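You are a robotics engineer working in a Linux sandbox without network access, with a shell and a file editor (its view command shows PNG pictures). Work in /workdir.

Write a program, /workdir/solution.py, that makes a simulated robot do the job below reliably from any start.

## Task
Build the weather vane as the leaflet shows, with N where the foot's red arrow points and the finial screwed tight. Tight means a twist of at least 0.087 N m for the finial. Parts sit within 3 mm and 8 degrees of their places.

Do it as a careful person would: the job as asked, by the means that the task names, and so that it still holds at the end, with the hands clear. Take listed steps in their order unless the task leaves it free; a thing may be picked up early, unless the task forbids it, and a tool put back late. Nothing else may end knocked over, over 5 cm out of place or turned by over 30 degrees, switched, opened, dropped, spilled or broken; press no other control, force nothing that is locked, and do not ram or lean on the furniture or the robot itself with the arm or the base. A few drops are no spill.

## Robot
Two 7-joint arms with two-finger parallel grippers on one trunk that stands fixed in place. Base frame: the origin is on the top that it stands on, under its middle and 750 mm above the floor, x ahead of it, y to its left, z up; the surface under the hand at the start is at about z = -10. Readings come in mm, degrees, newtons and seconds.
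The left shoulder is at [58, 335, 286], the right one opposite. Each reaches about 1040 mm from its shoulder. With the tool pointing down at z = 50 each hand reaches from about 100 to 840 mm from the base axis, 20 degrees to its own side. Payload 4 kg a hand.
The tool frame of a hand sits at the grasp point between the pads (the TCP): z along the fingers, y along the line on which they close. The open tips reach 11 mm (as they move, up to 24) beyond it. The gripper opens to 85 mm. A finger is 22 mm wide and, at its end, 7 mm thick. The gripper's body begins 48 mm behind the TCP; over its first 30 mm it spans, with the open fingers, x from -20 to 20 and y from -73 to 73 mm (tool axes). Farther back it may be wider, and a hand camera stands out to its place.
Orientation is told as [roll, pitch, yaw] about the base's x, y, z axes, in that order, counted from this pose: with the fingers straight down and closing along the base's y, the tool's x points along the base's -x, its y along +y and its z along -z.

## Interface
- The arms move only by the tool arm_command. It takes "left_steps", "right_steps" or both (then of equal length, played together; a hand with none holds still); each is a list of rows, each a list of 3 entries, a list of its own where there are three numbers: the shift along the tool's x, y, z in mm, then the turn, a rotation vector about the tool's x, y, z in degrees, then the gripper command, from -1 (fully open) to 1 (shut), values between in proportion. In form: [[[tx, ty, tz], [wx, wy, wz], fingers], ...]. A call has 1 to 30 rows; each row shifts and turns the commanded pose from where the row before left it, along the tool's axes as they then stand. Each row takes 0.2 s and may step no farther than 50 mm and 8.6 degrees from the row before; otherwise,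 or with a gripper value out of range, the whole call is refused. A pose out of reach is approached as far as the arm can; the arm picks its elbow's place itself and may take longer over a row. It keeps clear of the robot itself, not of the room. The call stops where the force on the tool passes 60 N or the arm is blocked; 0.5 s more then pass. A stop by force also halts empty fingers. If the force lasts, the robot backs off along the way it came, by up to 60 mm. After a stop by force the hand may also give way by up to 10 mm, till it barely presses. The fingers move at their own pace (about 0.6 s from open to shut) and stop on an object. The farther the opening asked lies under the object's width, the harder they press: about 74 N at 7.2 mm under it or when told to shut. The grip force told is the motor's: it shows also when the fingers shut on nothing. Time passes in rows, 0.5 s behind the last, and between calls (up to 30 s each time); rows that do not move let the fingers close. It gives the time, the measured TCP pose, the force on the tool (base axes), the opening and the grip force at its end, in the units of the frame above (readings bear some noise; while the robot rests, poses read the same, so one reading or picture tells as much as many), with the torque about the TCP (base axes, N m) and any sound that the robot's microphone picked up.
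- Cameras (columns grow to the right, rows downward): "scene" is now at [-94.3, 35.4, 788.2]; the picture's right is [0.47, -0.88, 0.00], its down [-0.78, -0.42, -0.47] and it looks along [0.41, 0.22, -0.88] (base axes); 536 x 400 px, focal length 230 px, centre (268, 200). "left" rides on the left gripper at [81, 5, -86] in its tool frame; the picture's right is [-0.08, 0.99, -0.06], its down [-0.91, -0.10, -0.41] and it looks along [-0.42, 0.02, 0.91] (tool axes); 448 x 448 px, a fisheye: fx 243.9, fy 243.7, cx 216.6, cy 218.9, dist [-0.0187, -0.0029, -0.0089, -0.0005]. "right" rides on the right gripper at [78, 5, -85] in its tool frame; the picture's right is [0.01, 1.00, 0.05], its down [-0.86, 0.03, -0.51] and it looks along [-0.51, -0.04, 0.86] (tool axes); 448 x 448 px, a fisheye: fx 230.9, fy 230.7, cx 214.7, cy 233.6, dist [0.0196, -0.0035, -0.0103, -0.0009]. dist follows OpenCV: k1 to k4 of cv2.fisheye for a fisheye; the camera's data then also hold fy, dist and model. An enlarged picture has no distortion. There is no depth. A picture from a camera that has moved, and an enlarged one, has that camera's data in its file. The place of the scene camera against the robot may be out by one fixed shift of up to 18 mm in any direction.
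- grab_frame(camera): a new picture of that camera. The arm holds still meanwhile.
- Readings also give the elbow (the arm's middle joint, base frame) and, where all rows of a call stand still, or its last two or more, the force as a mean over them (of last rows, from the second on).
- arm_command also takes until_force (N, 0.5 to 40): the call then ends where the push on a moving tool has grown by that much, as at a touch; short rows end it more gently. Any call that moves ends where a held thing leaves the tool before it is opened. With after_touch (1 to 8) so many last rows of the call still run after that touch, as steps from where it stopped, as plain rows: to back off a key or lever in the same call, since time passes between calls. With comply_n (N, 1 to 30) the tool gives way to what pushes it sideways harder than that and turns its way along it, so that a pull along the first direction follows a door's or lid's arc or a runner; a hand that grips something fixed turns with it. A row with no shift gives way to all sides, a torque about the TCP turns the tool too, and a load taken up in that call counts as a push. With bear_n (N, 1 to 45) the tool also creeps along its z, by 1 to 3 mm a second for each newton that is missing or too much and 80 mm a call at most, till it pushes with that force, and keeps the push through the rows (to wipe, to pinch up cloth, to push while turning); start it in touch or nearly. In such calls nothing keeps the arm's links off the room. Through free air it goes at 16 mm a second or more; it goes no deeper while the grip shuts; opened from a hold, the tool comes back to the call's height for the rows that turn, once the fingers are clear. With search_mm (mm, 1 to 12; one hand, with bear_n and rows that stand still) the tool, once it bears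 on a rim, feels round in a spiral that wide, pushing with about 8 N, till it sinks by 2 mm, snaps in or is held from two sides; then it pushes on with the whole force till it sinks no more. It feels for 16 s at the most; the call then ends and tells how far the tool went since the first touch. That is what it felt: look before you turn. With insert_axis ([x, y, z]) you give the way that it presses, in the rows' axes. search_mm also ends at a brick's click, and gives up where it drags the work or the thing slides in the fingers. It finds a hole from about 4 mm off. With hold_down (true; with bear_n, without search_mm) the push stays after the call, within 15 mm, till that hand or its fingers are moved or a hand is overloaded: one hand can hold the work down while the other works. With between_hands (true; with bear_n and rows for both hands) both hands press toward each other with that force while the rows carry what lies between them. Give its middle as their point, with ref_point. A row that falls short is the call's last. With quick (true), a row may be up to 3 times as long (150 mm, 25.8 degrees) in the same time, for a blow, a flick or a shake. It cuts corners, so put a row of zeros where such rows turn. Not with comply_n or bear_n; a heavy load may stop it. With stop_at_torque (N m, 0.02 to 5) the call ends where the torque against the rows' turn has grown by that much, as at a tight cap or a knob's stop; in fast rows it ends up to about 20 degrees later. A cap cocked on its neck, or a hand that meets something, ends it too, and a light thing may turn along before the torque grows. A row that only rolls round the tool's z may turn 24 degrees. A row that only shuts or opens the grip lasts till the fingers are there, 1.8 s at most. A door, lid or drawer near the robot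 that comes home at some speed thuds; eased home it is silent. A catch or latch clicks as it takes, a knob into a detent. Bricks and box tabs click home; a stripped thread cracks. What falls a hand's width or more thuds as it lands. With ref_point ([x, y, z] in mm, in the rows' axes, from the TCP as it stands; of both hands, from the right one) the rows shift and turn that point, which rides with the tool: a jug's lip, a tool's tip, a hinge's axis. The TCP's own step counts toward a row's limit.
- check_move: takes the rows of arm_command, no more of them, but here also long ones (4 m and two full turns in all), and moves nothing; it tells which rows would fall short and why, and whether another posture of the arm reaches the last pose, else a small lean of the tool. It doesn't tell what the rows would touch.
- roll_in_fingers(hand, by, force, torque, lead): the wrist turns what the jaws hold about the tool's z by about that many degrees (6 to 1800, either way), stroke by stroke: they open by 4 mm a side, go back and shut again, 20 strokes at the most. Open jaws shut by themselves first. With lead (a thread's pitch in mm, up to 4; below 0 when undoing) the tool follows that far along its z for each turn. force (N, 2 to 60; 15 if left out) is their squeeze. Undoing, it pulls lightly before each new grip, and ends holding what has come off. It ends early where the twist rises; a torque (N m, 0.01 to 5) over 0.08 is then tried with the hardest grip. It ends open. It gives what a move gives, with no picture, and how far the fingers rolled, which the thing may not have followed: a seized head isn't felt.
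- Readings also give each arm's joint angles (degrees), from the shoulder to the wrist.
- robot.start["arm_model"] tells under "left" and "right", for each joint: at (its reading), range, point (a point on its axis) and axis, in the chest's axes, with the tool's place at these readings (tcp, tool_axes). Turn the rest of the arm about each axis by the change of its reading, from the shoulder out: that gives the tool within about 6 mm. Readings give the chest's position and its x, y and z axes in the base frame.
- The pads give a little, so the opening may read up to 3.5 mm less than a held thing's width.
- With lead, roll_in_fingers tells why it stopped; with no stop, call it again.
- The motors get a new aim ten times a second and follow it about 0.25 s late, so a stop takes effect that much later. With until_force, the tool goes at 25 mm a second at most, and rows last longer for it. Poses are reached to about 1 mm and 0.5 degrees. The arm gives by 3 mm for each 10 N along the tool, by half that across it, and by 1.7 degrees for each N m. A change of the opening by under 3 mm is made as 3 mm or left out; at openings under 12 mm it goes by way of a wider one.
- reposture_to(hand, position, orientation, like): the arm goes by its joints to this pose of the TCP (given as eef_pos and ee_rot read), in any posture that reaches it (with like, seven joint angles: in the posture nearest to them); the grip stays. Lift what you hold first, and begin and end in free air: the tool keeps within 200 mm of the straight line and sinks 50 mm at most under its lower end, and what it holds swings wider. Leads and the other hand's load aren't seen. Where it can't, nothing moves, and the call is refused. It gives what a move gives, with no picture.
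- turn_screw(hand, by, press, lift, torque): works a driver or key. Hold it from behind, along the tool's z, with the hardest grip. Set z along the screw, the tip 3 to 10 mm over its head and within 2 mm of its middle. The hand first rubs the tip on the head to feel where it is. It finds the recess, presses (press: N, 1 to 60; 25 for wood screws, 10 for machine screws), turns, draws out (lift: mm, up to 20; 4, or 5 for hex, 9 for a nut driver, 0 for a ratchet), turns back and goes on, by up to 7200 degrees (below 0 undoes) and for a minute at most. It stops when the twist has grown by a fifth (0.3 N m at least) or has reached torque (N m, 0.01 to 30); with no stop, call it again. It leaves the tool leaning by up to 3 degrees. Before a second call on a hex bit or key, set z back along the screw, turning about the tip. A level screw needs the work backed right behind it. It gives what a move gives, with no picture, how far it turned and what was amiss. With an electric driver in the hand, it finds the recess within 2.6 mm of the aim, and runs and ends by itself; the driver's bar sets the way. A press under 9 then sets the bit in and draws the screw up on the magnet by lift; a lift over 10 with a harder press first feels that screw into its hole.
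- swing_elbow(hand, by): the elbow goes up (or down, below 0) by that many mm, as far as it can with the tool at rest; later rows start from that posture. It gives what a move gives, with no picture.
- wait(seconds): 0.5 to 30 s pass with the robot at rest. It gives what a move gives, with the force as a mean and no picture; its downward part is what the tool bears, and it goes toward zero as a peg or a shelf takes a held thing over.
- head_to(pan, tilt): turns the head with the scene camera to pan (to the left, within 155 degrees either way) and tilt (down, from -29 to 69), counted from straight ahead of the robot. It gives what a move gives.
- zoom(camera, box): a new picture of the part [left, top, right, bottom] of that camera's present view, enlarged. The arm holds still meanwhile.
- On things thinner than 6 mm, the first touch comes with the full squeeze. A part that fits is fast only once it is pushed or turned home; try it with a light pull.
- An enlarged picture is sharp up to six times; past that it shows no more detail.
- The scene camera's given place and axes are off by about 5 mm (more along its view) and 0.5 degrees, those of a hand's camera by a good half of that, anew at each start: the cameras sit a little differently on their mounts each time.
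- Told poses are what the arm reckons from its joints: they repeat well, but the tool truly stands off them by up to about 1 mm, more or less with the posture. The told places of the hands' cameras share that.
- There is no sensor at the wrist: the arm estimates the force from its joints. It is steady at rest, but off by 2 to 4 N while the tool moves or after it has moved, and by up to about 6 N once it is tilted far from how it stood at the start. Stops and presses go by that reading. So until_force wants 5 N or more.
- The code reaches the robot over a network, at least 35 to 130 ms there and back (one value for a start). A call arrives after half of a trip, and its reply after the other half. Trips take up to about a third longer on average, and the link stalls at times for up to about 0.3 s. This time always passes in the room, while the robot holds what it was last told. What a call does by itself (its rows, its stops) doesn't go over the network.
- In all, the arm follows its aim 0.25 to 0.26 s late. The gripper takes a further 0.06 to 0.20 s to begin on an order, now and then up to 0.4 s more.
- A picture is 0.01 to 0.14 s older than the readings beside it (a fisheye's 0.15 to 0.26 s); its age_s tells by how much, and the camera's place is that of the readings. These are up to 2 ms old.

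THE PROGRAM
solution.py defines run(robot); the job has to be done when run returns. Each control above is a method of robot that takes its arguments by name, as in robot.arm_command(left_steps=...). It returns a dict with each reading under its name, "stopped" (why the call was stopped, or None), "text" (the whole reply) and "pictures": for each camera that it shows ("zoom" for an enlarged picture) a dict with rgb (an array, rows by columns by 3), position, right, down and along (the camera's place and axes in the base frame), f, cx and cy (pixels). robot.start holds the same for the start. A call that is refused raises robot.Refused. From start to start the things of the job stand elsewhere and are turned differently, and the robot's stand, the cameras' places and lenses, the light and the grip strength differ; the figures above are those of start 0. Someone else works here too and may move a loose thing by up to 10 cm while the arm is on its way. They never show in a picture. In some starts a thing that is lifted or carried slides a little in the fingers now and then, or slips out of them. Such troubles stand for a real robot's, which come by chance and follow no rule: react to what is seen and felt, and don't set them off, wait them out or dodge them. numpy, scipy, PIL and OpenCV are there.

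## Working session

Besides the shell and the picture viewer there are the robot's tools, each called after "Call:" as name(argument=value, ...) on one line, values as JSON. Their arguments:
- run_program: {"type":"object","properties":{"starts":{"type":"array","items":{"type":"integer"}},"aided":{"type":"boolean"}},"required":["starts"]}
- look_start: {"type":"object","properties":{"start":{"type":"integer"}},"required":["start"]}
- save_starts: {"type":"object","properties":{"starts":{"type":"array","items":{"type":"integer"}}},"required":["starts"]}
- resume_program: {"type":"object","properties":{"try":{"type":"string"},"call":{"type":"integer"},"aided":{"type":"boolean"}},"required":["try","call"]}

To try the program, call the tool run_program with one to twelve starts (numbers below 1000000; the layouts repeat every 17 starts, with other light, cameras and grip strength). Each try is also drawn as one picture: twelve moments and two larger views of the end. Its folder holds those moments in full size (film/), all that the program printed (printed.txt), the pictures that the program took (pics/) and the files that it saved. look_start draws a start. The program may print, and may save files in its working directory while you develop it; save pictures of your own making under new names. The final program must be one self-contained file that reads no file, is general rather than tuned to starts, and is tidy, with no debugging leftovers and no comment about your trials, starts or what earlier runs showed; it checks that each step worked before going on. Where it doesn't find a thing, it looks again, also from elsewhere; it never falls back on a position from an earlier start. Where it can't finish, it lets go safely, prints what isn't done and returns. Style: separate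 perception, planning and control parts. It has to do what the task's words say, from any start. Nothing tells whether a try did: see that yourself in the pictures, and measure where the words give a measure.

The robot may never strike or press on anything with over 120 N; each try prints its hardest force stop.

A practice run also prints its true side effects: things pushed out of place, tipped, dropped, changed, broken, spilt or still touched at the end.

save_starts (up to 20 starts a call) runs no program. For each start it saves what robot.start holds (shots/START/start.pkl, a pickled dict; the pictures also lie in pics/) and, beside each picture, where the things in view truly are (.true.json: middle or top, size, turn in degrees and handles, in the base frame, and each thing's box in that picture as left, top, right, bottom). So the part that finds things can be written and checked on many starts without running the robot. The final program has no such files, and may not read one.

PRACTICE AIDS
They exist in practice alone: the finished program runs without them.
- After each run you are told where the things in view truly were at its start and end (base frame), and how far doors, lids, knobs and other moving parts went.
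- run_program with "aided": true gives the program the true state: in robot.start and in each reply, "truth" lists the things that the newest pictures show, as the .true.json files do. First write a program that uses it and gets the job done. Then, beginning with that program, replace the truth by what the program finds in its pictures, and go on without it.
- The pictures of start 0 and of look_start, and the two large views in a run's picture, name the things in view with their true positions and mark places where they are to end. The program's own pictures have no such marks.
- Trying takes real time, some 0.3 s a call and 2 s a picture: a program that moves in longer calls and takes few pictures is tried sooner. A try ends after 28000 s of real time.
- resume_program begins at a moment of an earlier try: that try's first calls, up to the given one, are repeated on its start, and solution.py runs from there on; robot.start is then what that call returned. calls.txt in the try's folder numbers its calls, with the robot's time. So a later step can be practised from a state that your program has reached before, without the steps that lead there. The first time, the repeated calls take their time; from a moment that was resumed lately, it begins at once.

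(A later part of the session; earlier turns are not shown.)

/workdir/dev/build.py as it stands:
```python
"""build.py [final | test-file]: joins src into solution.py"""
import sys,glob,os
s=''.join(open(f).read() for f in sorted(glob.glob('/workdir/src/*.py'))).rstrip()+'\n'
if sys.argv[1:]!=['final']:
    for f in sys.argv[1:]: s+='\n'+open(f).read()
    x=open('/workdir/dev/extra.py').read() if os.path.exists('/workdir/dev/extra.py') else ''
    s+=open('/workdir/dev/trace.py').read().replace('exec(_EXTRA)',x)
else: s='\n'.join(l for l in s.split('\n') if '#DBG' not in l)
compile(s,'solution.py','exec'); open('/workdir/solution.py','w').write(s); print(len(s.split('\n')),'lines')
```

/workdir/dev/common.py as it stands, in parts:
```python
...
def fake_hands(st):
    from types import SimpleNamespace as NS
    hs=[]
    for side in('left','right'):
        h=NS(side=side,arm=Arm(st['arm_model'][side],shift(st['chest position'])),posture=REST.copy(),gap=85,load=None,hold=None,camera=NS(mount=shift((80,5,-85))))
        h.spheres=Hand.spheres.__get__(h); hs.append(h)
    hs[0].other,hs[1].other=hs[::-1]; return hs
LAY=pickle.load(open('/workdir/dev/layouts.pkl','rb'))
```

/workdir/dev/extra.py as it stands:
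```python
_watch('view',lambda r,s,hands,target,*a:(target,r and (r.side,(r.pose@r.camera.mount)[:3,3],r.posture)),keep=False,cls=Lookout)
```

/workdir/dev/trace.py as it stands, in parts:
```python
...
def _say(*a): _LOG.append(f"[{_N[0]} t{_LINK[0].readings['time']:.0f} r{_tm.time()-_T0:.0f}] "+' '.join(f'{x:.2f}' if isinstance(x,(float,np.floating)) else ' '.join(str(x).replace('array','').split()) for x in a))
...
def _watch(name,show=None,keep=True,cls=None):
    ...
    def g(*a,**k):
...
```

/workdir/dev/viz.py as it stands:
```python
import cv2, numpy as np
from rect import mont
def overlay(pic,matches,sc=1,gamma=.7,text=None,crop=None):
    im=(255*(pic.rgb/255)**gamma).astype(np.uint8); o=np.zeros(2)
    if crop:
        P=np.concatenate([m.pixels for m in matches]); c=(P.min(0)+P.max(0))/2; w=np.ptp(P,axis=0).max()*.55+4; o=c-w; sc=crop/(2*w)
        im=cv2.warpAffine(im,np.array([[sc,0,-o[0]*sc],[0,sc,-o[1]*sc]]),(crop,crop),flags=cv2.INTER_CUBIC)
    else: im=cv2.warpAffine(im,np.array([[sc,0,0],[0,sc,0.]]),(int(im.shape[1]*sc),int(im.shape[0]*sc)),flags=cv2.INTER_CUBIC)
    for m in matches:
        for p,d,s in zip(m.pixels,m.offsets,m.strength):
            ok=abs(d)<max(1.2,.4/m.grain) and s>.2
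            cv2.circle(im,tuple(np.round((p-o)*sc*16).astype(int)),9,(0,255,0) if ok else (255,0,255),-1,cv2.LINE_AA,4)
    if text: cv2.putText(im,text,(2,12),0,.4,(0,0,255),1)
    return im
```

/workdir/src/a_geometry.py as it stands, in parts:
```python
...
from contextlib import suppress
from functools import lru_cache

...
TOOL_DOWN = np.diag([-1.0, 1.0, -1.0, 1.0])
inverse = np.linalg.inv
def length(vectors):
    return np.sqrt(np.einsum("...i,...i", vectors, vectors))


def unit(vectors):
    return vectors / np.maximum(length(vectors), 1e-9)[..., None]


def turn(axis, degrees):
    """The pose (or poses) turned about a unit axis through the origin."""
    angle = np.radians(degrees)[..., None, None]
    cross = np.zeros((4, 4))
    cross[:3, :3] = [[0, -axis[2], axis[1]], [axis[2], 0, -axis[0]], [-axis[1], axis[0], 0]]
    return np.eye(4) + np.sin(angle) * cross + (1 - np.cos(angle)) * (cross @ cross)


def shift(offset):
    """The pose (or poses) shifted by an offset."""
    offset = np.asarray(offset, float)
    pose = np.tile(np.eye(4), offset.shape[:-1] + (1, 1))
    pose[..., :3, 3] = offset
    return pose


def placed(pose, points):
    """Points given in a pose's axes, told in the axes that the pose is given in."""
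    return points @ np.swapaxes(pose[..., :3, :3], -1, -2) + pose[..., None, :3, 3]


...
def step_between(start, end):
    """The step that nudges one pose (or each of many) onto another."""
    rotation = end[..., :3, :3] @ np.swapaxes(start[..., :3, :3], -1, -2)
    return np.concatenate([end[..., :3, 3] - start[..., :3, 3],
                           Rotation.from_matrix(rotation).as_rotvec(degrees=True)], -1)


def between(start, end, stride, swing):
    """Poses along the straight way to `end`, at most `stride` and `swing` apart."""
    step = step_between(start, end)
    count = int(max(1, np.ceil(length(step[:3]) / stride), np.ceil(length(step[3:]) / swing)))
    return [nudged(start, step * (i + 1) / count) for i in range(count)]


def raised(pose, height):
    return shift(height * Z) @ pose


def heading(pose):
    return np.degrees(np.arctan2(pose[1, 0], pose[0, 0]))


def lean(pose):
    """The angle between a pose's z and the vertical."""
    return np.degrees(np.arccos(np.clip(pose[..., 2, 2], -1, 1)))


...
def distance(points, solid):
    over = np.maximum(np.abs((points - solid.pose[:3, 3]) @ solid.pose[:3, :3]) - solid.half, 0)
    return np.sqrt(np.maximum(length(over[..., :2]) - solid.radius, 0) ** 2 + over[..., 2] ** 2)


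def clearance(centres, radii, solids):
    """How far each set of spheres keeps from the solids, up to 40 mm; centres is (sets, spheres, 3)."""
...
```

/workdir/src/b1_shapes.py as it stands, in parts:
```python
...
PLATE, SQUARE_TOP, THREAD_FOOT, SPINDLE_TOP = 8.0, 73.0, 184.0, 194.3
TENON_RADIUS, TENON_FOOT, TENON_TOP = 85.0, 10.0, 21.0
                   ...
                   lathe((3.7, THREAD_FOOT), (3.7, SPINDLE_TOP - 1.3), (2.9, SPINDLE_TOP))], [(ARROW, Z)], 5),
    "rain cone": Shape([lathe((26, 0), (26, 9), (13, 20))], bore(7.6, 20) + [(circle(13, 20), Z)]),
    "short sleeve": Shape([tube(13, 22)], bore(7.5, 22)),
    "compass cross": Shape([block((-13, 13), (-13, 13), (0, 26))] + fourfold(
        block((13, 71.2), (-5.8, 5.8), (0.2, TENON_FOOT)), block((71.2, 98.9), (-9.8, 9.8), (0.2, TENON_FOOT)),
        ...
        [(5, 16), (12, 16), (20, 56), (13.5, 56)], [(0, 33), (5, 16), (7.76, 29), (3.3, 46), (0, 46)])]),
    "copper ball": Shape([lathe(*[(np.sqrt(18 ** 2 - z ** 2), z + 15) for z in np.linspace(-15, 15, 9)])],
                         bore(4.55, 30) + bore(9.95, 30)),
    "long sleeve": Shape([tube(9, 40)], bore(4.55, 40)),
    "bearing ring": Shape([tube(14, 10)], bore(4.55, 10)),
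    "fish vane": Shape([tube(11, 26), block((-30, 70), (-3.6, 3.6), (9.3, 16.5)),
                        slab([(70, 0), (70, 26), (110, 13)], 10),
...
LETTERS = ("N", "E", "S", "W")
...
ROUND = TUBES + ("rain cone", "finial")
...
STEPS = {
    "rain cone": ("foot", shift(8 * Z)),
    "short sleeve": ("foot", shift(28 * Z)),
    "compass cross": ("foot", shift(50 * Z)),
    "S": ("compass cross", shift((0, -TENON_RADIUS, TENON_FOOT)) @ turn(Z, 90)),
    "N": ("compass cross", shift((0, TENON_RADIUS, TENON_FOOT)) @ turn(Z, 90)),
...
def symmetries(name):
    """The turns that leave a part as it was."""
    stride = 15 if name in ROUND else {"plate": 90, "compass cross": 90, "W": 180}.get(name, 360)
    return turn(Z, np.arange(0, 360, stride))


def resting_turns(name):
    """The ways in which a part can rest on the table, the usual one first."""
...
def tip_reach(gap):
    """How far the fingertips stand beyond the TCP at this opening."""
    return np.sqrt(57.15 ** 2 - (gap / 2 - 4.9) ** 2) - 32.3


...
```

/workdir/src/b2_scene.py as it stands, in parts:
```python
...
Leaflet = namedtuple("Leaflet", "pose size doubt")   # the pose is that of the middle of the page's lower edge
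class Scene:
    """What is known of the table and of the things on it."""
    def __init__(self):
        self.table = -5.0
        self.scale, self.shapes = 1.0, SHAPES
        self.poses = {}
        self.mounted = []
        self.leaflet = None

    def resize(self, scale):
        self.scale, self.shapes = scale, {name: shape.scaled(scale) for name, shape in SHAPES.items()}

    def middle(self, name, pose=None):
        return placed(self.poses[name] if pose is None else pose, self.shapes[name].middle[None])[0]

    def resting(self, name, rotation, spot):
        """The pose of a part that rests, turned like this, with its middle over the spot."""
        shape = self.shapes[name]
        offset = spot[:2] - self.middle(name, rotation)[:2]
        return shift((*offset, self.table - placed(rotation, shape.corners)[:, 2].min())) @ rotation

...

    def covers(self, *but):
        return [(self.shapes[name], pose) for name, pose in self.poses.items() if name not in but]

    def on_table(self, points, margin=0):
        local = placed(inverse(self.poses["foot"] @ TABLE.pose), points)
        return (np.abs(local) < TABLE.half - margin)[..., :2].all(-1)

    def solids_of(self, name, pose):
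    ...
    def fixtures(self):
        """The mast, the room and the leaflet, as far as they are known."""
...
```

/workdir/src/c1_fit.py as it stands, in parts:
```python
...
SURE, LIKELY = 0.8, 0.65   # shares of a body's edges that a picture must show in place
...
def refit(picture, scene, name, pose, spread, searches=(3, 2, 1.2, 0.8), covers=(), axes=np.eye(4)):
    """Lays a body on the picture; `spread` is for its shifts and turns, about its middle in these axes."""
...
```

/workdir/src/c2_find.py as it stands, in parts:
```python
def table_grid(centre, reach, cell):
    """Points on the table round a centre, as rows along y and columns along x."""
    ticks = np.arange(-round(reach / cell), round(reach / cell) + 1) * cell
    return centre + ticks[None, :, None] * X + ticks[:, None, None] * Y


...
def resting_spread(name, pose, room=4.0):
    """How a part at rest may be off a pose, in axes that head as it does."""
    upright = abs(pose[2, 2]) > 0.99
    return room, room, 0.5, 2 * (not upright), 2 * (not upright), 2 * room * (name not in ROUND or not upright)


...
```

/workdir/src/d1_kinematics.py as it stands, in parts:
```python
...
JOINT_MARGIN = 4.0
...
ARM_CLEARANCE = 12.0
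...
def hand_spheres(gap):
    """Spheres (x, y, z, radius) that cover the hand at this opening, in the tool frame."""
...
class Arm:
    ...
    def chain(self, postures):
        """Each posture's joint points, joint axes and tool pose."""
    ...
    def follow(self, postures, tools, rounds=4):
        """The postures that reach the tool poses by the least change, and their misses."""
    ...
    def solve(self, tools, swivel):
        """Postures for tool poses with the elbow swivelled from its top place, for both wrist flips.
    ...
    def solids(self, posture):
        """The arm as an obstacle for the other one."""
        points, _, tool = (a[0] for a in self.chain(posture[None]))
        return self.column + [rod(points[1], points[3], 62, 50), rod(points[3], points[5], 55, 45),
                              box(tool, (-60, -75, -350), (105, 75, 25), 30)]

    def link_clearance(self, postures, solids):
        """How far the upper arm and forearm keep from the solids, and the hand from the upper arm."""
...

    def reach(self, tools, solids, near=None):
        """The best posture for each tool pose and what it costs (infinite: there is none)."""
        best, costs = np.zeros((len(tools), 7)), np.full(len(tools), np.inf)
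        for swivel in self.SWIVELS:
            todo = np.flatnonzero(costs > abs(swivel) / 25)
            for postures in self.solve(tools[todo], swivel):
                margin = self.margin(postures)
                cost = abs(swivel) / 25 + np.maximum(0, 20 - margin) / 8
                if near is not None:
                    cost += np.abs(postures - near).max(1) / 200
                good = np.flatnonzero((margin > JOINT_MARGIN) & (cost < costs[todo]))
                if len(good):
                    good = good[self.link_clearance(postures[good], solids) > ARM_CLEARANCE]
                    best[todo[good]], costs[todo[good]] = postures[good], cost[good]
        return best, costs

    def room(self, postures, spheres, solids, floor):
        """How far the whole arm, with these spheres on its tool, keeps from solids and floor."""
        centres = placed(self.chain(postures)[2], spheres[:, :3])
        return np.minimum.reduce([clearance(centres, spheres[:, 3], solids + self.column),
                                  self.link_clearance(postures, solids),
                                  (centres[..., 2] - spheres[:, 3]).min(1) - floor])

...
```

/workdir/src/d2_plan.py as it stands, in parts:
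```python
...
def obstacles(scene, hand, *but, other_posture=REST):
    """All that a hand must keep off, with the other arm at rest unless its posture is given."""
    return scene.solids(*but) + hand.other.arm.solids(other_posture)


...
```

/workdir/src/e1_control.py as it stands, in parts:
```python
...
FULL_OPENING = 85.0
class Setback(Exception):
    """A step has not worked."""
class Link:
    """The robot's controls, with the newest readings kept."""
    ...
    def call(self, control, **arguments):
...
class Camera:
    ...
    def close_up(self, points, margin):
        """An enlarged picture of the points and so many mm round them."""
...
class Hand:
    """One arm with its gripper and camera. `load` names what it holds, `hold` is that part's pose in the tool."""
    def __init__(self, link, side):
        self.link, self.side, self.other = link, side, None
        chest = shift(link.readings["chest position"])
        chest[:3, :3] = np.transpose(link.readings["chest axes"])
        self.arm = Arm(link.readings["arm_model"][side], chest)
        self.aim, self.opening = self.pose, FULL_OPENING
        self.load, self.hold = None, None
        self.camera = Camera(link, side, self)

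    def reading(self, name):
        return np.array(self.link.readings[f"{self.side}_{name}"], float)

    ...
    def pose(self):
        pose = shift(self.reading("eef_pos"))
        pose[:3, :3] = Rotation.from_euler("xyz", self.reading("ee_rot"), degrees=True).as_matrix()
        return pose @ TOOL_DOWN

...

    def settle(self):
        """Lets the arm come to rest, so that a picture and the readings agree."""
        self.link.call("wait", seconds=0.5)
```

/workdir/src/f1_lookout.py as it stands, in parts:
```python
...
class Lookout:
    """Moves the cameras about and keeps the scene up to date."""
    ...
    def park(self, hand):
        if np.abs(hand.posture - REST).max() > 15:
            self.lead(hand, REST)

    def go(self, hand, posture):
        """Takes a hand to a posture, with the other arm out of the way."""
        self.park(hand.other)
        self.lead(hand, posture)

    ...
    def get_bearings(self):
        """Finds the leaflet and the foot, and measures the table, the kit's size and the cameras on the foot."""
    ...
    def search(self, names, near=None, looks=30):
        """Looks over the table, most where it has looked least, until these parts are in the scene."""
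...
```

```bash
cd /workdir && sed -i 's/lambda r,s,hands,target,\*a:/lambda r,s,hands,target,*a,**k:/' dev/extra.py && cat > src/d3_grasp.py <<'E'
# Where a part can be pinched: the point between the pads, the line on which they close, the width there,
# how far that point lies within the pads' edges, and how much less it is liked.
Pinch = namedtuple("Pinch", "point axis width inset cost")
PINCHES = {
    "rain cone": [Pinch((0, 0, 6.5), Y, 52, 3.4, 0)],
    "short sleeve": [Pinch((0, 0, 13), Y, 26, 7, 0)],
    "compass cross": [Pinch((0, 0, 19.5), Y, 26, 5.5, 0), Pinch((55, 0, 6.5), Y, 11.8, 3.6, 1)],
    "copper ball": [Pinch((0, 0, 15), Y, 36, 8, 0)],
    "long sleeve": [Pinch((0, 0, 30), Y, 18, 9, 0), Pinch((0, 0, 28), Y, 18, 6, 0.5)],
    "bearing ring": [Pinch((0, 0, 6.5), Y, 28, 3.6, 0)],
    "fish vane": [Pinch((0, 0, 15), Y, 22, 8, 0), Pinch((30, 0, 13), Z, 7.2, 4, 2)],
    "finial": [Pinch((0, 0, 8.5), Y, 28, 5, 0)],
    **{name: [Pinch((0, 0, 41), Y, 8, 11, 0), Pinch((0, 0, 14), X, 32, 4, 2)] for name in LETTERS},
}
PLAY = 16.0        # the jaws open this much wider than the part
HOVER = 80.0       # a hand halts this far from a part on the table
HEADROOM = 25.0    # and holds a part this far over what it goes on
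REGRASP_COST = 7.0

Grasp = namedtuple("Grasp", "tool width cost")   # the tool's pose in the part's axes
# A hand at a part. It comes from the posture, which holds the tool off by the vector `way`.
Stance = namedtuple("Stance", "cost hand grasp pose way posture")
Move = namedtuple("Move", "cost take put mounts")


def part_spheres(shape, pose):
    """Spheres (x, y, z, radius) that cover a part."""
    points = np.concatenate([piece * share + piece.mean(0) * (1 - share) for piece in shape.pieces for share in (1, 0.6, 0.2)])
    cells = np.unique(np.round(points / 20), axis=0, return_inverse=True)[1].ravel()
    groups = [points[cells == cell] for cell in range(cells.max() + 1)]
    centres = np.array([(group.min(0) + group.max(0)) / 2 for group in groups])
    return np.column_stack([placed(pose, centres), [length(g - c).max() for g, c in zip(groups, centres)]])


def list_grasps(scene, name):
    """Each pinch, with the hand tilted all round and the pads on it by their middle or by a corner."""
    grasps = []
    for point, axis, width, inset, cost in PINCHES[name]:
        width *= scene.scale
        frame = shift(np.multiply(point, scene.scale)) @ turn(np.cross(Y, axis), 90)
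        options = list(itertools.product(range(-180, 180, 9), (0, 180), sorted({0, 11 - inset, inset - 11})))
        tools = np.array([frame @ turn(Z, flip) @ turn(Y, tilt) @ TOOL_DOWN @ shift((across, 0, inset - tip_reach(width)))
                          for tilt, flip, across in options])
        spheres = hand_spheres(round(width + 8))
        free = clearance(placed(tools, spheres[:, :3]), spheres[:, 3], scene.solids_of(name, np.eye(4))) > 1
        grasps += [Grasp(tool, width, cost + abs(across) / 20) for tool, (_, flip, across), ok in zip(tools, options, free)
                   if ok and not (flip and name in ROUND)]
    return grasps


def mounting_rise(scene, name):
    """How far above its place a part is free of what it goes on."""
    carrier, place = STEPS[name]
    return ((SPINDLE_TOP if carrier == "foot" else TENON_TOP) - place[2, 3]) * scene.scale


def crowding(scene, name, tools, spheres, solids):
    """What it costs to have a hand at each of these poses, for want of room; infinite where it touches."""
    centres, radii = placed(tools, spheres[:, :3]), spheres[:, 3]
    height, fingers, vane = centres[..., 2] - radii - scene.table, radii < 7, scene.vane(name)
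    close = np.minimum(height[:, fingers].min(1), clearance(centres[:, fingers], radii[fingers], vane))
    wide = np.minimum.reduce([height[:, ~fingers].min(1), clearance(centres[:, ~fingers], radii[~fingers], vane),
                              clearance(centres, radii, solids)])
    return np.where((close > 1.2) & (wide > 2), np.maximum(16 - wide, 0) ** 2 / 50, np.inf)


def plan_stances(scene, hand, name, pose, grasps, rise=None):
    """For each grasp, the hand's best stance at a part: on the table, or on its carrier if its rise is given."""
    poses = pose @ symmetries(name)
    owners = np.repeat(np.arange(len(grasps)), len(poses))
    tools = np.concatenate([poses @ grasp.tool for grasp in grasps])
    widths = np.array([grasp.width for grasp in grasps])[owners]
    gaze = np.degrees(np.arccos(tools[:, 2, :3] @ unit(hand.camera.mount[:3, 3] - 20 * Z)))
    costs = np.array([grasp.cost for grasp in grasps])[owners] + ((180 - lean(tools)) / 70) ** 2 + np.maximum(gaze - 45, 0) / 20
    costs[(np.abs(tools[:, 2, 1]) > 0.2) | (tools[:, 2, 2] > 0.05)] = np.inf
    if name == "finial" and rise:
        costs[(lean(tools) < 175) | (length((tools - pose)[:, :2, 3]) > 2.5)] = np.inf
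    for shunned in hand.shunned:
        costs += 6 * (length(step_between(shunned, tools)) < 25)
    others = obstacles(scene, hand, name, "foot", *scene.mounted) + hand.arm.column
    all_solids = obstacles(scene, hand, name)
    load = part_spheres(scene.shapes[name], pose)
    best = [Stance(np.inf, hand, grasp, None, None, None) for grasp in grasps]
    upward = np.tile(Z * (rise + HEADROOM if rise else HOVER), (len(tools), 1))
    for extra, ways in enumerate([upward] if rise else [upward, HOVER * unit(0.2 * Z - tools[:, :3, 2])]):
        total = np.where(costs + extra < np.array([s.cost for s in best])[owners], costs + extra, np.inf)
        for share, width in itertools.product((0, 1, 0.15, 0.35, 0.65), set(widths)):
            left = np.flatnonzero(np.isfinite(total) & (widths == width))
            for gap in (width + PLAY, width + 2)[:1 + (share == 0)]:
                squeeze = crowding(scene, name, shift(share * ways[left]) @ tools[left], hand_spheres(round(gap)), others)
                total[left] = np.maximum(total[left], costs[left] + extra + squeeze)
            room = clearance(load[:, :3] + share * ways[left, None], load[:, 3], others)
            total[left[room < min(3, clearance(load[None, :, :3], load[:, 3], others)[0] - 1)]] = np.inf
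        left = np.flatnonzero(np.isfinite(total))
        postures, effort = hand.arm.reach_along(tools[left], ways[left], all_solids, hand.posture)
        for index, cost, posture in zip(left, total[left] + effort, postures):
            if cost < best[owners[index]].cost:
                best[owners[index]] = Stance(cost, hand, grasps[owners[index]], poses[index % len(poses)], ways[index], posture)
    return best


def staging_poses(scene, hands, name):
    """Poses on free spots of the table in which a part can be put down to be taken anew."""
    spots = table_grid(scene.poses["foot"][:3, 3], 700, 20).reshape(-1, 3)
    spots = spots[scene.on_table(spots, scene.shapes[name].radius + 90)]
    tall = scene.fixtures() + scene.vane(name) + [solid for hand in hands for solid in hand.arm.column]
    room = np.min([distance(spots + 15 * Z, solid) for solid in scene.solids(name)], 0) - scene.shapes[name].radius
    air = np.min([distance(spots + 90 * Z, solid) for solid in tall], 0)
    worth = np.where(room > 20, np.minimum(room, 100) + np.minimum(air, 200) / 2, -np.inf)
    strain = [np.maximum(np.abs(length((spots - hand.arm.shoulder)[:, :2]) - 500) - 100, 0) / 3 for hand in hands]
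    chosen = {np.argmax(worth - each) for each in strain + [sum(strain)]}
    headings = [0] if name in ROUND else np.arange(0, 360 / len(symmetries(name)), 45)
    return [scene.resting(name, turn(Z, yaw), spots[index]) for index in chosen for yaw in headings]


def plan_move(scene, hands, name):
    """The next move toward mounting a part, from the table or from the hand that holds it, or None."""
    def stances(pose, rise=None, hands=hands, grasps=list_grasps(scene, name)):
        return [stance for hand in hands for stance in plan_stances(scene, hand, name, pose, grasps, rise)]

    def cheapest(takes, puts, onward):
        take, put = min(zip(takes, puts), key=lambda pair: pair[0].cost + pair[1].cost)
        return Move(take.cost + put.cost + onward, take, put, onward == 0)

    holder = next((hand for hand in hands if hand.load == name), None)
    if holder:
        held = {"hands": [holder], "grasps": [Grasp(inverse(holder.hold), holder.gap, 0)]}
        takes = [Stance(0, holder, None, None, None, None)]
    else:
        held, takes = {}, stances(scene.poses[name])
    goal = scene.goal(name), mounting_rise(scene, name)
    mountings = stances(*goal, **held)
    moves = [cheapest(takes, mountings, 0)]
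    if moves[0].cost > min(take.cost for take in takes) + REGRASP_COST + 3 * bool(holder):
        mountings = stances(*goal) if holder else mountings
        stages = staging_poses(scene, hands, name)
        options = [stances(stage) for stage in stages]
        once = [cheapest(option, mountings, REGRASP_COST).cost for option in options]
        for stage, option, direct in zip(stages, options, once):
            onward = min(direct, *(cheapest(option, *later).cost + REGRASP_COST for later in zip(options, once)))
            moves.append(cheapest(takes, stances(stage, **held) if holder else option, onward))
    move = min(moves, key=lambda each: each.cost)
    return move if np.isfinite(move.cost) else None


E
cat > /tmp/e.py <<'E'
import sys; sys.path.insert(0,'dev'); from ed import *
cut('d1','    def reach(self','    def room(','''    def reach(self, tools, solids, near, ways=None):
        """The best posture for each tool pose and what it costs (infinite: there is none).

        With `ways`, the tool also has to go straight along these, and the postures are those at their ends.
        """
        best, costs = np.zeros((len(tools), 7)), np.full(len(tools), np.inf)
        for swivel in self.SWIVELS:
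            todo = np.flatnonzero(costs > abs(swivel) / 25 + 0.5)
            for postures in self.solve(tools[todo], swivel):
                left, cost = todo, np.zeros(len(todo))
                for share in (0,) if ways is None else (0, 0.5, 1):
                    if share and len(left):
                        postures, misses = self.follow(postures, shift(share * ways[left]) @ tools[left])
                        cost[misses > 3] = np.inf
                    margin = self.margin(postures)
                    cost = np.maximum(cost, abs(swivel) / 25 + np.maximum(20 - margin, 0) / 8 + np.abs(postures - near).max(1) / 200)
                    good = (margin > JOINT_MARGIN) & (cost < costs[left])
                    good[good] = self.link_clearance(postures[good], solids) > ARM_CLEARANCE
                    left, cost, postures = left[good], cost[good], postures[good]
                best[left], costs[left] = postures, cost
        return best, costs

''')
sub('d3','hand.arm.reach_along(tools[left], ways[left], all_solids, hand.posture)','hand.arm.reach(tools[left], all_solids, hand.posture, ways[left])')
sub('dev/common.py','hold=None,','hold=None,shunned=[],')
sub('e1','''        self.load, self.hold = None, None
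''','''        self.load, self.hold = None, None
        self.shunned = []   # tool poses at which something has gone wrong
''')
open('dev/common.py','a').write('''
FEET=pickle.load(open('/workdir/dev/feet.pkl','rb')); ROOMS=pickle.load(open('/workdir/dev/rooms.pkl','rb'))
def short(n): return n[0].upper() if 'letter' in n else n
def true_scene(l):
    sc=Scene(); L=LAY[l]; sc.resize(1.04); sc.table=-5.; sc.poses['foot']=FEET[l]
    for n,t in L.items():
        if n!='leaflet': n=short(n); sc.poses[n]=sc.resting(n,turn(Z,t['yaw']+180*(n=='finial'))@resting_turns(n)[0],np.array(t['centre']))
    p=ROOMS[l][0] if ROOMS[l][0] is not None else shift((621,167,-5))@turn(Z,-105)@shift((0,-95,0))
    sc.leaflet=Leaflet(p,1.06,10); return sc,fake_hands(pickle.load(open(f'/workdir/shots/{l}/start.pkl','rb')))
def tell(s):
    if s.pose is None: return 'held'
    T=s.pose@s.grasp.tool; return f"{s.hand.side[0]}{s.cost:.1f} t{(180-lean(T))*np.sign(T[2,0]+1e-3):.0f}"+('/' if abs(unit(s.way)[2])<.99 else '')+('' if s.grasp.cost<.45 else '*')
''')
E
python3 /tmp/e.py; cat > dev/plan_all.py <<'E'
exec(open('/workdir/dev/common.py').read())
for l in map(int,sys.argv[1:]):
    sc,hs=true_scene(l); o=[]; t0=time.time()
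    for n in STEPS:
        s=n.split()[0][:5]+':'
        for i in range(4):
            if n not in sc.poses: s+='?'; break
            m=plan_move(sc,hs,n)
            if m is None: s+='NONE'; break
            s+=f'[{tell(m.take)}>{tell(m.put)[1:]}]'; sc.poses[n]=m.put.pose
            if m.mounts: break
        if m is None or i>(n=='finial') or m.cost>6.5 or len(sys.argv)<4: o.append(s)
        sc.poses[n]=sc.goal(n); sc.mounted.append(n)
    print(l,f'{time.time()-t0:.0f}s',*o,flush=True)
E
python3 dev/plan_all.py 0 1
```

```text
0 18s rain:[l1.7 t54>2.0 t54] short:[l1.5 t54>1.7 t54] compa:[l1.5 t-9*>1.7 t-9*] S:[r0.8 t9>0.8 t9] N:[l0.6 t0>0.4 t0] W:[l1.2 t27>0.9 t27] E:[l1.2 t45>1.3 t45] coppe:[r0.8 t27>0.9 t27] long:[r0.9 t45>1.1 t45] beari:[l0.4 t-9>0.7 t-9] fish:[r0.6 t9>0.7 t9] finia:NONE
1 20s rain:[r2.3 t54>1.8 t54] short:[l1.6 t54>1.7 t54] compa:[r1.5 t54>1.5 t54] S:[r3.1 t-18/>2.9 t-18] N:[r0.4 t0>0.5 t0] W:[l0.5 t0>0.4 t0] E:[l1.3 t-9>0.9 t-9] coppe:[l0.6 t27>1.4 t27] long:[r3.5 t45/>1.2 t45] beari:[l0.4 t0>0.5 t0] fish:[l0.6 t-9>0.7 t-9] finia:NONE
```

```bash
cd /workdir && cat > /tmp/a.py <<'E'
exec(open('dev/common.py').read())
sc,hs=true_scene(0)
for n in list(STEPS)[:-1]: sc.poses[n]=sc.goal(n); sc.mounted.append(n)
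n='finial'; g=list_grasps(sc,n); print(len(g))
for p,r in((sc.poses[n],None),(staging_poses(sc,hs,n)[0],None),(sc.goal(n),mounting_rise(sc,n))):
    print(p[:3,3],[f'{i}:'+tell(s) for i,s in enumerate(plan_stances(sc,hs[0],n,p,g,r)) if s.pose is not None])
E
python3 /tmp/a.py
```

```text
120
[133.87 -13.55  13.31] ['30:l4.7 t19', '33:l3.2 t28/', '34:l3.4 t28/', '35:l5.1 t28/', '37:l3.3 t37', '38:l4.2 t37', '84:l4.3 t-37', '85:l4.3 t-37', '86:l11.3 t-37', '87:l4.8 t-28/', '88:l3.1 t-28/', '89:l2.9 t-28/', '92:l3.9 t-19']
[ 294.21 -219.7    -5.  ] ['45:l3.0 t-45', '48:l2.4 t-36', '51:l1.8 t-27', '54:l1.3 t-18', '57:l0.8 t-9', '58:l0.5 t-9', '59:l0.8 t-9', '60:l0.7 t0', '61:l0.4 t0', '62:l0.7 t0', '63:l0.7 t9', '64:l0.4 t9', '65:l0.7 t9', '68:l0.7 t18', '71:l0.9 t27', '74:l1.2 t36', '77:l1.4 t45', '80:l1.6 t54', '83:l2.6 t63']
[314.21 300.3  186.64] ['61:l0.5 t0']
```

```bash
cd /workdir && cat > /tmp/e.py <<'E'
import sys; sys.path.insert(0,'dev'); from ed import *
sub('d3','''    headings = [0] if name in ROUND else np.arange(0, 360 / len(symmetries(name)), 45)
    return [scene.resting(name, turn(Z, yaw), spots[index]) for index in chosen for yaw in headings]
''','''    rotations = list(turn(Z, np.arange(0, 360 / len(symmetries(name)), 45)))
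    if lean(scene.poses[name]) > 45:
        rest = max(resting_turns(name), key=lambda each: each[2] @ scene.poses[name][2])
        rotations += list(turn(Z, np.arange(0, 360, 60)) @ rest)
    return [scene.resting(name, rotation, spots[index]) for index in chosen for rotation in rotations]
''')
E
python3 /tmp/e.py; export OMP_NUM_THREADS=1 OPENBLAS_NUM_THREADS=1; (python3 dev/plan_all.py 0 1 2 3 4 5 6 7 8 > /tmp/o1 & python3 dev/plan_all.py 9 10 11 12 13 14 15 16 > /tmp/o2; wait); cat /tmp/o1 /tmp/o2
```

```text
0 23s finia:NONE
1 23s finia:NONE
2 41s S:[r0.4 t0>0.4 t0][r3.4 t54*>4.1 t54*] finia:NONE
3 24s finia:NONE
4 20s finia:NONE
5 22s finia:NONE
6 22s W:NONE E:[r4.1 t45*>3.3 t45*] finia:NONE
7 34s S:[l3.1 t45*>5.8 t45*] long:[l6.3 t72/*>2.7 t72*] finia:NONE
8 30s N:[r1.1 t45>1.2 t45][r0.4 t0>0.4 t0] finia:NONE
9 23s S:[r4.0 t27*>2.6 t27*] finia:NONE
10 21s E:[l5.6 t9*>3.1 t9*] finia:NONE
11 22s N:[r3.7 t-9*>3.3 t-9*] W:NONE finia:NONE
12 23s finia:NONE
13 22s finia:NONE
14 22s beari:[l5.7 t63/>2.1 t63] finia:NONE
15 21s finia:NONE
16 23s finia:NONE
```

```bash
cd /workdir && cat > /tmp/a.py <<'E'
exec(open('dev/common.py').read())
sc,hs=true_scene(0)
for n in list(STEPS)[:-1]: sc.poses[n]=sc.goal(n); sc.mounted.append(n)
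n='finial'; g=list_grasps(sc,n); print(len(g))
for p in staging_poses(sc,hs,n)[1:4]:
    print(p[:3,3],[f'{i}:'+tell(s) for i,s in enumerate(plan_stances(sc,hs[0],n,p,g)) if s.pose is not None])
S=hand_spheres(31)
for i in(42,43,44,45,46,47,48,49,50,81,82,83):
  for s in(0,180):
    T=p@turn(Z,s)@g[i].tool; h=placed(T,S[:,:3])[:,2]-S[:,3]+5
    if lean(T)>95: print(i,round(180-lean(T)),h.min().round(1),S[h.argmin()])
for l,n in((6,'W'),(11,'W'),(2,'S'),(7,'S')):
    sc,hs=true_scene(l); print(l,n,sc.poses[n][:3,3],heading(sc.poses[n]),[(m,(p[:2,3]-sc.poses[n][:2,3]).round()) for m,p in sc.poses.items() if 0<length(p[:2,3]-sc.poses[n][:2,3])<130], (inverse(sc.poses['foot'])@sc.poses[n])[:2,3])
E
python3 /tmp/a.py
```

```text
120
[ 273.56 -219.7    13.31] ['12:l6.2 t-35', '13:l7.8 t-35', '15:l1.8 t-26', '16:l1.5 t-26', '17:l1.8 t-26', '18:l1.3 t-17', '19:l1.0 t-17', '20:l1.3 t-17', '21:l0.8 t-8', '22:l0.5 t-8', '23:l0.8 t-8', '24:l0.9 t1', '25:l0.6 t1', '26:l0.9 t1', '27:l0.9 t10', '28:l0.6 t10', '29:l0.9 t10', '30:l1.0 t19', '31:l0.7 t19', '32:l1.0 t19', '33:l1.1 t28', '34:l0.8 t28', '35:l1.1 t28', '36:l1.3 t37', '37:l0.9 t37', '38:l1.2 t37', '40:l2.4 t46', '41:l2.6 t46', '81:l4.4 t-46', '82:l4.2 t-46', '84:l2.5 t-37', '85:l2.2 t-37', '86:l2.6 t-37', '87:l1.9 t-28', '88:l1.6 t-28', '89:l1.9 t-28', '90:l1.4 t-19', '91:l1.1 t-19', '92:l1.4 t-19', '93:l0.8 t-10', '94:l0.6 t-10', '95:l0.9 t-10', '96:l0.7 t-1', '97:l0.4 t-1', '98:l0.7 t-1', '99:l0.7 t8', '100:l0.4 t8', '101:l0.7 t8', '102:l0.8 t17', '103:l0.5 t17', '104:l0.8 t17', '105:l1.0 t26', '106:l0.7 t26', '107:l1.0 t26', '109:l6.6 t35', '110:l5.1 t35', '115:l2.4 t53/', '116:l2.8 t53/', '118:l1.7 t62', '119:l1.8 t62']
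[ 283.88 -237.58   13.31] ['15:l2.0 t-26', '16:l1.9 t-26', '17:l2.5 t-26', '18:l1.3 t-17', '19:l1.0 t-17', '20:l1.3 t-17', '21:l0.8 t-8', '22:l0.5 t-8', '23:l0.8 t-8', '24:l0.7 t1', '25:l0.4 t1', '26:l0.7 t1', '27:l0.7 t10', '28:l0.4 t10', '29:l0.7 t10', '30:l0.8 t19', '31:l0.5 t19', '32:l0.8 t19', '33:l1.0 t28', '34:l0.7 t28', '35:l1.0 t28', '36:l1.2 t37', '37:l0.9 t37', '38:l1.2 t37', '40:l1.1 t46', '41:l1.4 t46', '43:l1.4 t55', '44:l1.7 t55', '46:l2.6 t64', '47:l2.0 t64', '81:l3.1 t-46', '82:l2.8 t-46', '84:l2.4 t-37', '85:l2.1 t-37', '86:l2.4 t-37', '87:l1.9 t-28', '88:l1.6 t-28', '89:l1.9 t-28', '90:l1.5 t-19', '91:l1.2 t-19', '92:l1.4 t-19', '93:l1.0 t-10', '94:l0.7 t-10', '95:l1.0 t-10', '96:l0.9 t-1', '97:l0.6 t-1', '98:l0.9 t-1', '99:l1.0 t8', '100:l0.7 t8', '101:l1.0 t8', '102:l1.1 t17', '103:l0.8 t17', '104:l1.1 t17', '105:l1.8 t26', '106:l1.2 t26', '107:l1.3 t26']
[ 304.53 -237.58   13.31] ['18:l1.7 t-17', '19:l1.8 t-17', '20:l2.6 t-17', '21:l0.8 t-8', '22:l0.5 t-8', '23:l0.8 t-8', '24:l0.7 t1', '25:l0.4 t1', '26:l0.7 t1', '27:l0.7 t10', '28:l0.4 t10', '29:l0.7 t10', '30:l0.8 t19', '31:l0.5 t19', '32:l0.8 t19', '33:l0.9 t28', '34:l0.6 t28', '35:l0.9 t28', '36:l1.2 t37', '37:l0.9 t37', '38:l1.2 t37', '40:l1.1 t46', '41:l1.4 t46', '43:l1.6 t55', '44:l1.8 t55', '46:l3.3 t64', '47:l2.7 t64', '81:l4.4 t-46', '82:l4.1 t-46', '84:l3.4 t-37', '85:l3.3 t-37', '86:l3.7 t-37', '87:l2.1 t-28', '88:l1.8 t-28', '89:l2.1 t-28', '90:l2.6 t-19', '91:l2.3 t-19', '92:l2.6 t-19', '93:l2.2 t-10', '94:l1.9 t-10', '95:l2.2 t-10', '96:l2.1 t-1', '97:l1.8 t-1', '98:l2.1 t-1', '99:l2.3 t8', '100:l2.0 t8', '101:l2.3 t8', '102:l3.6 t17', '103:l2.8 t17', '104:l2.8 t17']
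42 55 -0.9 [-10.    16.5   22.86   1.  ]
43 55 4.0 [-10.    16.5   22.86   1.  ]
44 55 9.0 [-10.    16.5   22.86   1.  ]
45 64 -1.6 [-10.    16.5   22.86   1.  ]
46 64 3.8 [-10.    16.5   22.86   1.  ]
47 64 9.2 [-10.    16.5   22.86   1.  ]
48 73 -15.5 [-52.  12. -89.   7.]
49 73 -9.7 [-52.  12. -89.   7.]
50 73 -4.0 [-52.  12. -89.   7.]
81 46 8.9 [ 10.   -21.5   22.86   1.  ]
82 46 4.6 [ 10.   -21.5   22.86   1.  ]
83 46 0.3 [ 10.   -21.5   22.86   1.  ]
6 W [227. -84.  -5.] -179.0 [('foot', array([44., 75.])), ('copper ball', array([-88.,  81.])), ('N', array([-113.,  -39.])), ('S', array([ 84., -17.]))] [ 84.42 -21.9 ]
11 W [410. -37.  -5.] 75.0 [('foot', array([-118.,    4.]))] [ -3.34 117.89]
2 S [298. 212.  -5.] -131.0 [('foot', array([-64.,  89.])), ('rain cone', array([  1., -78.])), ('copper ball', array([88., 84.]))] [86.28 67.  ]
7 S [ 277. -279.   -5.] -122.0 [] [570.38  26.24]
```

```bash
cd /workdir && cat > /tmp/e.py <<'E'
import sys; sys.path.insert(0,'dev'); from ed import *
sub('d3','"finial": [Pinch((0, 0, 8.5), Y, 28, 5, 0)]','"finial": [Pinch((0, 0, 8.5), Y, 28, 5, 0), Pinch((0, 0, 11), Y, 28, 2.4, 0.5)]')
sub('d3','11.8, 3.6, 1)]','11.8, 3.6, 2)]')
cut('d3','def plan_move(',None,'''def plan_move(scene, hands, name, aside=False):
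    """The next move of a part, from the table or the hand that holds it, toward its place or just aside; or None."""
    def stances(pose, rise=None, hands=hands, grasps=list_grasps(scene, name)):
        return [stance for hand in hands for stance in plan_stances(scene, hand, name, pose, grasps, rise)]

    def cheapest(takes, puts, onward):
        take, put = min(zip(takes, puts), key=lambda pair: pair[0].cost + pair[1].cost)
        return Move(take.cost + put.cost + onward, name, take, put, onward == 0)

    holder = next((hand for hand in hands if hand.load == name), None)
    held = {"hands": [holder], "grasps": [Grasp(inverse(holder.hold), holder.gap, 0)]} if holder else {}
    takes = [Stance(0, holder, None, None, None, None)] if holder else stances(scene.poses[name])
    if aside:
        moves = [cheapest(takes, stances(stage, **held), REGRASP_COST) for stage in staging_poses(scene, hands, name)]
    else:
        goal = scene.goal(name), mounting_rise(scene, name)
        moves = [cheapest(takes, stances(*goal, **held), 0)]
        if moves[0].cost > min(take.cost for take in takes) + REGRASP_COST + 3:
            stages, mountings = staging_poses(scene, hands, name), stances(*goal)
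            options = [stances(stage) for stage in stages]
            last_moves = [cheapest(option, mountings, REGRASP_COST).cost for option in options]
            for stage, option, last in zip(stages, options, last_moves):
                onward = min(last, *(cheapest(option, *later).cost + REGRASP_COST for later in zip(options, last_moves)))
                moves.append(cheapest(takes, stances(stage, **held) if holder else option, onward))
    move = min(moves, key=lambda each: each.cost)
    return move if np.isfinite(move.cost) else None


def parts_in_the_way(scene, hands, name):
    """The loose parts that this one, at its place, would touch or make hard to take."""
    def taking_cost(scene, part):
        return min(stance.cost for hand in hands
                   for stance in plan_stances(scene, hand, part, scene.poses[part], list_grasps(scene, part)))

    later = copy(scene)
    later.poses, later.mounted = {**scene.poses, name: scene.goal(name)}, scene.mounted + [name]
    spheres = part_spheres(scene.shapes[name], scene.goal(name))
    for part in later.loose_parts(later.middle(name), scene.shapes[name].radius + 110):
        room = clearance(spheres[None, :, :3], spheres[:, 3], scene.solids_of(part, scene.poses[part]))[0]
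        if room < 2 or name not in ROUND and taking_cost(later, part) > taking_cost(scene, part) + 3:
            yield part


def plan_step(scene, hands, name):
    """The next move for a step of the leaflet, or None. What is in its way is moved aside first."""
    load = next((hand.load for hand in hands if hand.load), None)
    if load:
        return plan_move(scene, hands, load, aside=load != name)
    neighbours = scene.loose_parts(scene.middle(name), scene.shapes[name].radius + 80)
    neighbours += scene.loose_parts(scene.goal(name)[:3, 3], 160)
    for part in itertools.chain(parts_in_the_way(scene, hands, name), [name], (n for n in neighbours if n != name)):
        move = plan_move(scene, hands, part, aside=part != name)
        if move:
            return move
    return None


''')
sub('a_','from functools','from copy import copy\nfrom functools')
sub('b2','''    def covers(''','''    def loose_parts(self, point, reach):
        """The parts not yet mounted that come within reach of a point, seen from above; the nearest first."""
        gaps = {name: length((self.middle(name) - point)[:2]) - self.shapes[name].radius
                for name in self.poses if name in STEPS and name not in self.mounted}
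        return sorted((name for name in gaps if gaps[name] < reach), key=gaps.get)

    def covers(''')
sub('e1','''    def settle(self):''','''    def play(self, steps, **options):
        """Plays these steps (shift and turn in the tool's axes) with the jaws at their opening."""
        fingers = float(np.clip(1 - 2 * self.opening / FULL_OPENING, -1, 1))
        rows = [[step[:3].tolist(), step[3:].tolist(), fingers] for step in steps]
        reply = self.link.call("arm_command", **{f"{self.side}_steps": rows}, **options)
        if reply["stopped"] or options.keys() & {"bear_n", "comply_n"}:
            self.aim = self.pose
        return reply["stopped"]

    def glide(self, target, stride=20, **options):
        """Goes straight to the target. Returns why it has stopped short, or None."""
        poses = between(self.aim, target, stride, 6)
        for first in range(0, len(poses), 30):
            way = np.array([self.aim] + poses[first:first + 30])
            self.aim = way[-1]
            stop = self.play(step_between(np.eye(4), inverse(way[:-1]) @ way[1:]), **options)
            if stop:
                return stop
        return None

    def grip(self, opening):
        self.opening = opening
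        self.play(np.zeros((1, 6)))

    def press(self, force, **options):
        """Pushes straight down with this force."""
        self.play(np.zeros((8, 6)), bear_n=force, insert_axis=(-self.pose[2, :3]).tolist(), **options)

    def screw(self, degrees, pitch, torque):
        """Turns what is between the jaws till it is tight, and lets go. Returns the reply."""
        reply = self.link.call("roll_in_fingers", hand=self.side, by=degrees, force=25, torque=torque, lead=pitch)
        self.aim, self.opening = self.pose, self.gap
        return reply

    def settle(self):''')
E
python3 /tmp/e.py; cat > src/f2_fitter.py <<'E'
SQUEEZE = 8.0   # the jaws are asked to shut this far under a part's width


class Fitter:
    """Takes the parts and puts them in their places."""

    def __init__(self, lookout):
        self.lookout, self.hands, self.scene = lookout, lookout.hands, lookout.scene

    def do_step(self, name):
        """Makes one move after the other, planning anew each time, till the part is mounted."""
        for _ in range(12):
            with suppress(Setback):
                self.lookout.search([name])
                move = plan_step(self.scene, self.hands, name) if name in self.scene.poses else None
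                if move is None:
                    break
                if move.put.hand.load is None:
                    self.take(move.name, move.take)
                elif move.mounts:
                    self.mount(move.name, move.put)
                else:
                    self.set_down(move.name, move.put)
            if name in self.scene.mounted:
                return
        raise Setback(f"the {name} could not be mounted")

    def confirm(self, hand, name, pose):
        """Where the part is that was thought to rest at this pose."""
        scene = self.scene
        picture = hand.camera.close_up(placed(pose, scene.shapes[name].corners), 15)
        finding = refit(picture, scene, name, pose, resting_spread(name, pose), (6, 4, 3, 2, 1.2, 0.8))
        if finding.support < LIKELY:
            del scene.poses[name]
            self.lookout.search([name], near=pose[:3, 3])
            raise Setback(f"the {name} is not where it was")
        scene.poses[name] = finding.pose
        if length(step_between(pose, finding.pose)) > 8:
            raise Setback(f"the {name} has moved")
        return finding.pose

    def take(self, name, stance):
        hand, grasp, pose = stance.hand, stance.grasp, stance.pose
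        hand.grip(grasp.width + PLAY)
        self.lookout.go(hand, stance.posture)
        hand.glide(shift(stance.way) @ pose @ grasp.tool)
        try:
            for share in (0.35, 0):
                pose = self.confirm(hand, name, pose)
                stop = hand.glide(shift(share * stance.way) @ pose @ grasp.tool, 5, until_force=10)
                if stop:
                    hand.shunned.append(pose @ grasp.tool)
                    raise Setback(f"the way to the {name} is blocked: {stop}")
            hand.grip(grasp.width - SQUEEZE)
            if not -4 < hand.gap - grasp.width < 2.5:
                hand.grip(grasp.width + PLAY)
                raise Setback(f"the jaws have missed the {name}")
            hand.load, hand.hold = name, inverse(grasp.tool)
        finally:
            if length((hand.pose - pose @ grasp.tool)[:3, 3]) < HOVER - 5:
                hand.glide(shift(stance.way) @ pose @ grasp.tool, 12)
        self.check_hold(hand)

    def check_hold(self, hand, also=np.zeros((0, 3))):
        scene, name = self.scene, hand.load
        pose = hand.pose @ hand.hold
        picture = hand.camera.close_up(np.concatenate([placed(pose, scene.shapes[name].corners), also]), 10)
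        finding = refit(picture, scene, name, pose, (1, 0.3, 1, 0.5, 2, 0.5), axes=hand.pose)
        if hand.gap < 3 or hand.reading("finger_force") < 5 or finding.support < 0.45:
            hand.load = None
            del scene.poses[name]
            raise Setback(f"the {name} has slipped out")
        hand.hold = inverse(hand.pose) @ finding.pose
        return picture

    def release(self, hand, way):
        self.scene.poses[hand.load] = hand.pose @ hand.hold
        hand.grip(hand.gap + PLAY - 2)
        hand.load = None
        hand.glide(shift(way) @ hand.aim, 15)

    def set_down(self, name, stance):
        hand = stance.hand
        self.lookout.go(hand, stance.posture)
        hand.settle()
        self.check_hold(hand)
        target = stance.pose @ inverse(hand.hold)
        hand.glide(shift(0.2 * stance.way) @ target)
        hand.glide(raised(target, -0.7), 3, until_force=7)
        self.release(hand, stance.way)
        self.scene.poses[name] = stance.pose

    def mount(self, name, stance):
        scene, hand, carrier = self.scene, stance.hand, STEPS[name][0]
        rise = mounting_rise(scene, name)
        self.lookout.go(hand, stance.posture)
        hand.glide(shift(stance.way) @ stance.pose @ inverse(hand.hold))
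        picture = self.check_hold(hand, stance.pose[:3, 3] + np.outer((rise, rise - 40), Z))
        seen = refit(picture, scene, carrier, scene.poses[carrier], (0.5, 0.5, 0, 0, 0, 0),
                     covers=[(scene.shapes[name], hand.pose @ hand.hold)])
        target = stance.pose @ inverse(hand.hold)
        if seen.support > LIKELY:
            target = seen.pose @ inverse(scene.poses[carrier]) @ target
        hand.glide(raised(target, rise + 8), 8)
        for _ in range(4):
            hand.glide(raised(hand.aim, target[2, 3] - hand.aim[2, 3] - 3), 4, until_force=10)
            left = hand.pose[2, 3] - target[2, 3]
            _say("left", left, "rise", rise, "xy", (hand.pose - target)[:2, 3])  #DBG
            if left < 1.5 or name == "finial":
                break
            hand.press(15, search_mm=4)
        else:
            hand.glide(raised(hand.aim, rise + HEADROOM - left), 10)
            raise Setback(f"the {name} doesn't go home")
        if name == "finial":
            hand.screw(1800, 1.5, 0.14)
            hand.screw(1800, 1.5, 0.14)
        self.release(hand, stance.way)
        scene.poses[name] = scene.goal(name)
        scene.mounted.append(name)
        picture = hand.camera.close_up(placed(scene.goal(name), scene.shapes[name].corners), 15)
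        finding = refit(picture, scene, name, scene.goal(name), (0.5, 0.5, 1, 0, 0, 3 * (name not in ROUND)))
        if finding.support > LIKELY:
            scene.poses[name] = finding.pose


def run(robot):
    link, scene = Link(robot), Scene()
    hands = [Hand(link, "left"), Hand(link, "right")]
    hands[0].other, hands[1].other = hands[::-1]
    lookout = Lookout(link, hands, scene)
    fitter = Fitter(lookout)
    try:
        lookout.get_bearings()
        lookout.search(STEPS, looks=10)
        for name in STEPS:
            fitter.do_step(name)
    except Setback as setback:
        print(f"Not done: {setback}")
    for hand in hands:
        with suppress(Setback):
            lookout.park(hand)
E
cat > /tmp/e.py <<'E'
import sys; sys.path.insert(0,'dev'); from ed import *
sub('c2','return room, room, 0.5, 2 * (not upright), 2 * (not upright),','return room, room, 0, 1 - upright, 1 - upright,')
sub('f2','''            hand.load, hand.hold = name, inverse(grasp.tool)
''','''            hand.load, hand.hold = name, inverse(grasp.tool)
            del self.scene.poses[name]
''')
sub('f2','''            hand.load = None
            del scene.poses[name]
''','''            hand.load = None
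''')
sub('f2','''                self.lookout.search([name])
                move = plan_step(self.scene, self.hands, name) if name in self.scene.poses else None
''','''                if not any(hand.load for hand in self.hands):
                    self.lookout.search([name])
                move = plan_step(self.scene, self.hands, name)
''')
sub('d3','''    neighbours = scene.loose_parts(scene.middle(name)''','''    if name not in scene.poses:
        return None
    neighbours = scene.loose_parts(scene.middle(name)''')
sub('d3','''    if lean(scene.poses[name]) > 45:
        rest = max(resting_turns(name), key=lambda each: each[2] @ scene.poses[name][2])
''','''    before = scene.poses.get(name, scene.last_seen.get(name))
    if lean(before) > 45:
        rest = max(resting_turns(name), key=lambda each: (each @ symmetries(name))[:, 2].dot(before[2]).max())
''')
sub('b2','''        self.mounted = []
''','''        self.last_seen = {}   # the poses of parts that have since been taken or lost
        self.mounted = []
''')
sub('b2','''    def middle(self''','''    def remove(self, name):
        self.last_seen[name] = self.poses.pop(name)

    def middle(self''')
sub('f2','del self.scene.poses[name]','self.scene.remove(name)')
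sub('f2','del scene.poses[name]','scene.remove(name)')
E
python3 /tmp/e.py; cat > dev/extra.py <<'E'
def _tell(s):
    if s.pose is None: return 'held'
    T=s.pose@s.grasp.tool; return f"{s.hand.side[0]}{s.cost:.1f} t{(180-lean(T))*np.sign(T[2,0]+1e-3):.0f} w{s.grasp.width:.1f} at {s.pose[:3,3].round()}"+('/' if abs(unit(s.way)[2])<.99 else '')
_watch('plan_step',lambda r,*a:(None,) if r is None else ('=====',r.name,_tell(r.take),'>',_tell(r.put),r.mounts))
def _rf(r,p,s,n,pose,*a,axes=np.eye(4),**k):
    d=step_between(pose,r.pose).reshape(2,3)@axes[:3,:3]; return p.file,n,'d',d.ravel(),'sup',r.support,'shown',r.match.share_shown
_watch('refit',_rf)
E
python3 dev/build.py; python3 dev/plan_all.py 0 4 12
```

```text
1679 linesTraceback (most recent call last):
  File "/workdir/dev/plan_all.py", line 8, in <module>
    m=plan_move(sc,hs,n)
  File "/workdir/src/d3_grasp.py", line 136, in plan_move
    moves = [cheapest(takes, stances(*goal, **held), 0)]
             ~~~~~~~~^^^^^^^^^^^^^^^^^^^^^^^^^^^^^^^^^^
  File "/workdir/src/d3_grasp.py", line 127, in cheapest
    return Move(take.cost + put.cost + onward, name, take, put, onward == 0)
TypeError: Move.__new__() takes 5 positional arguments but 6 were given
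```

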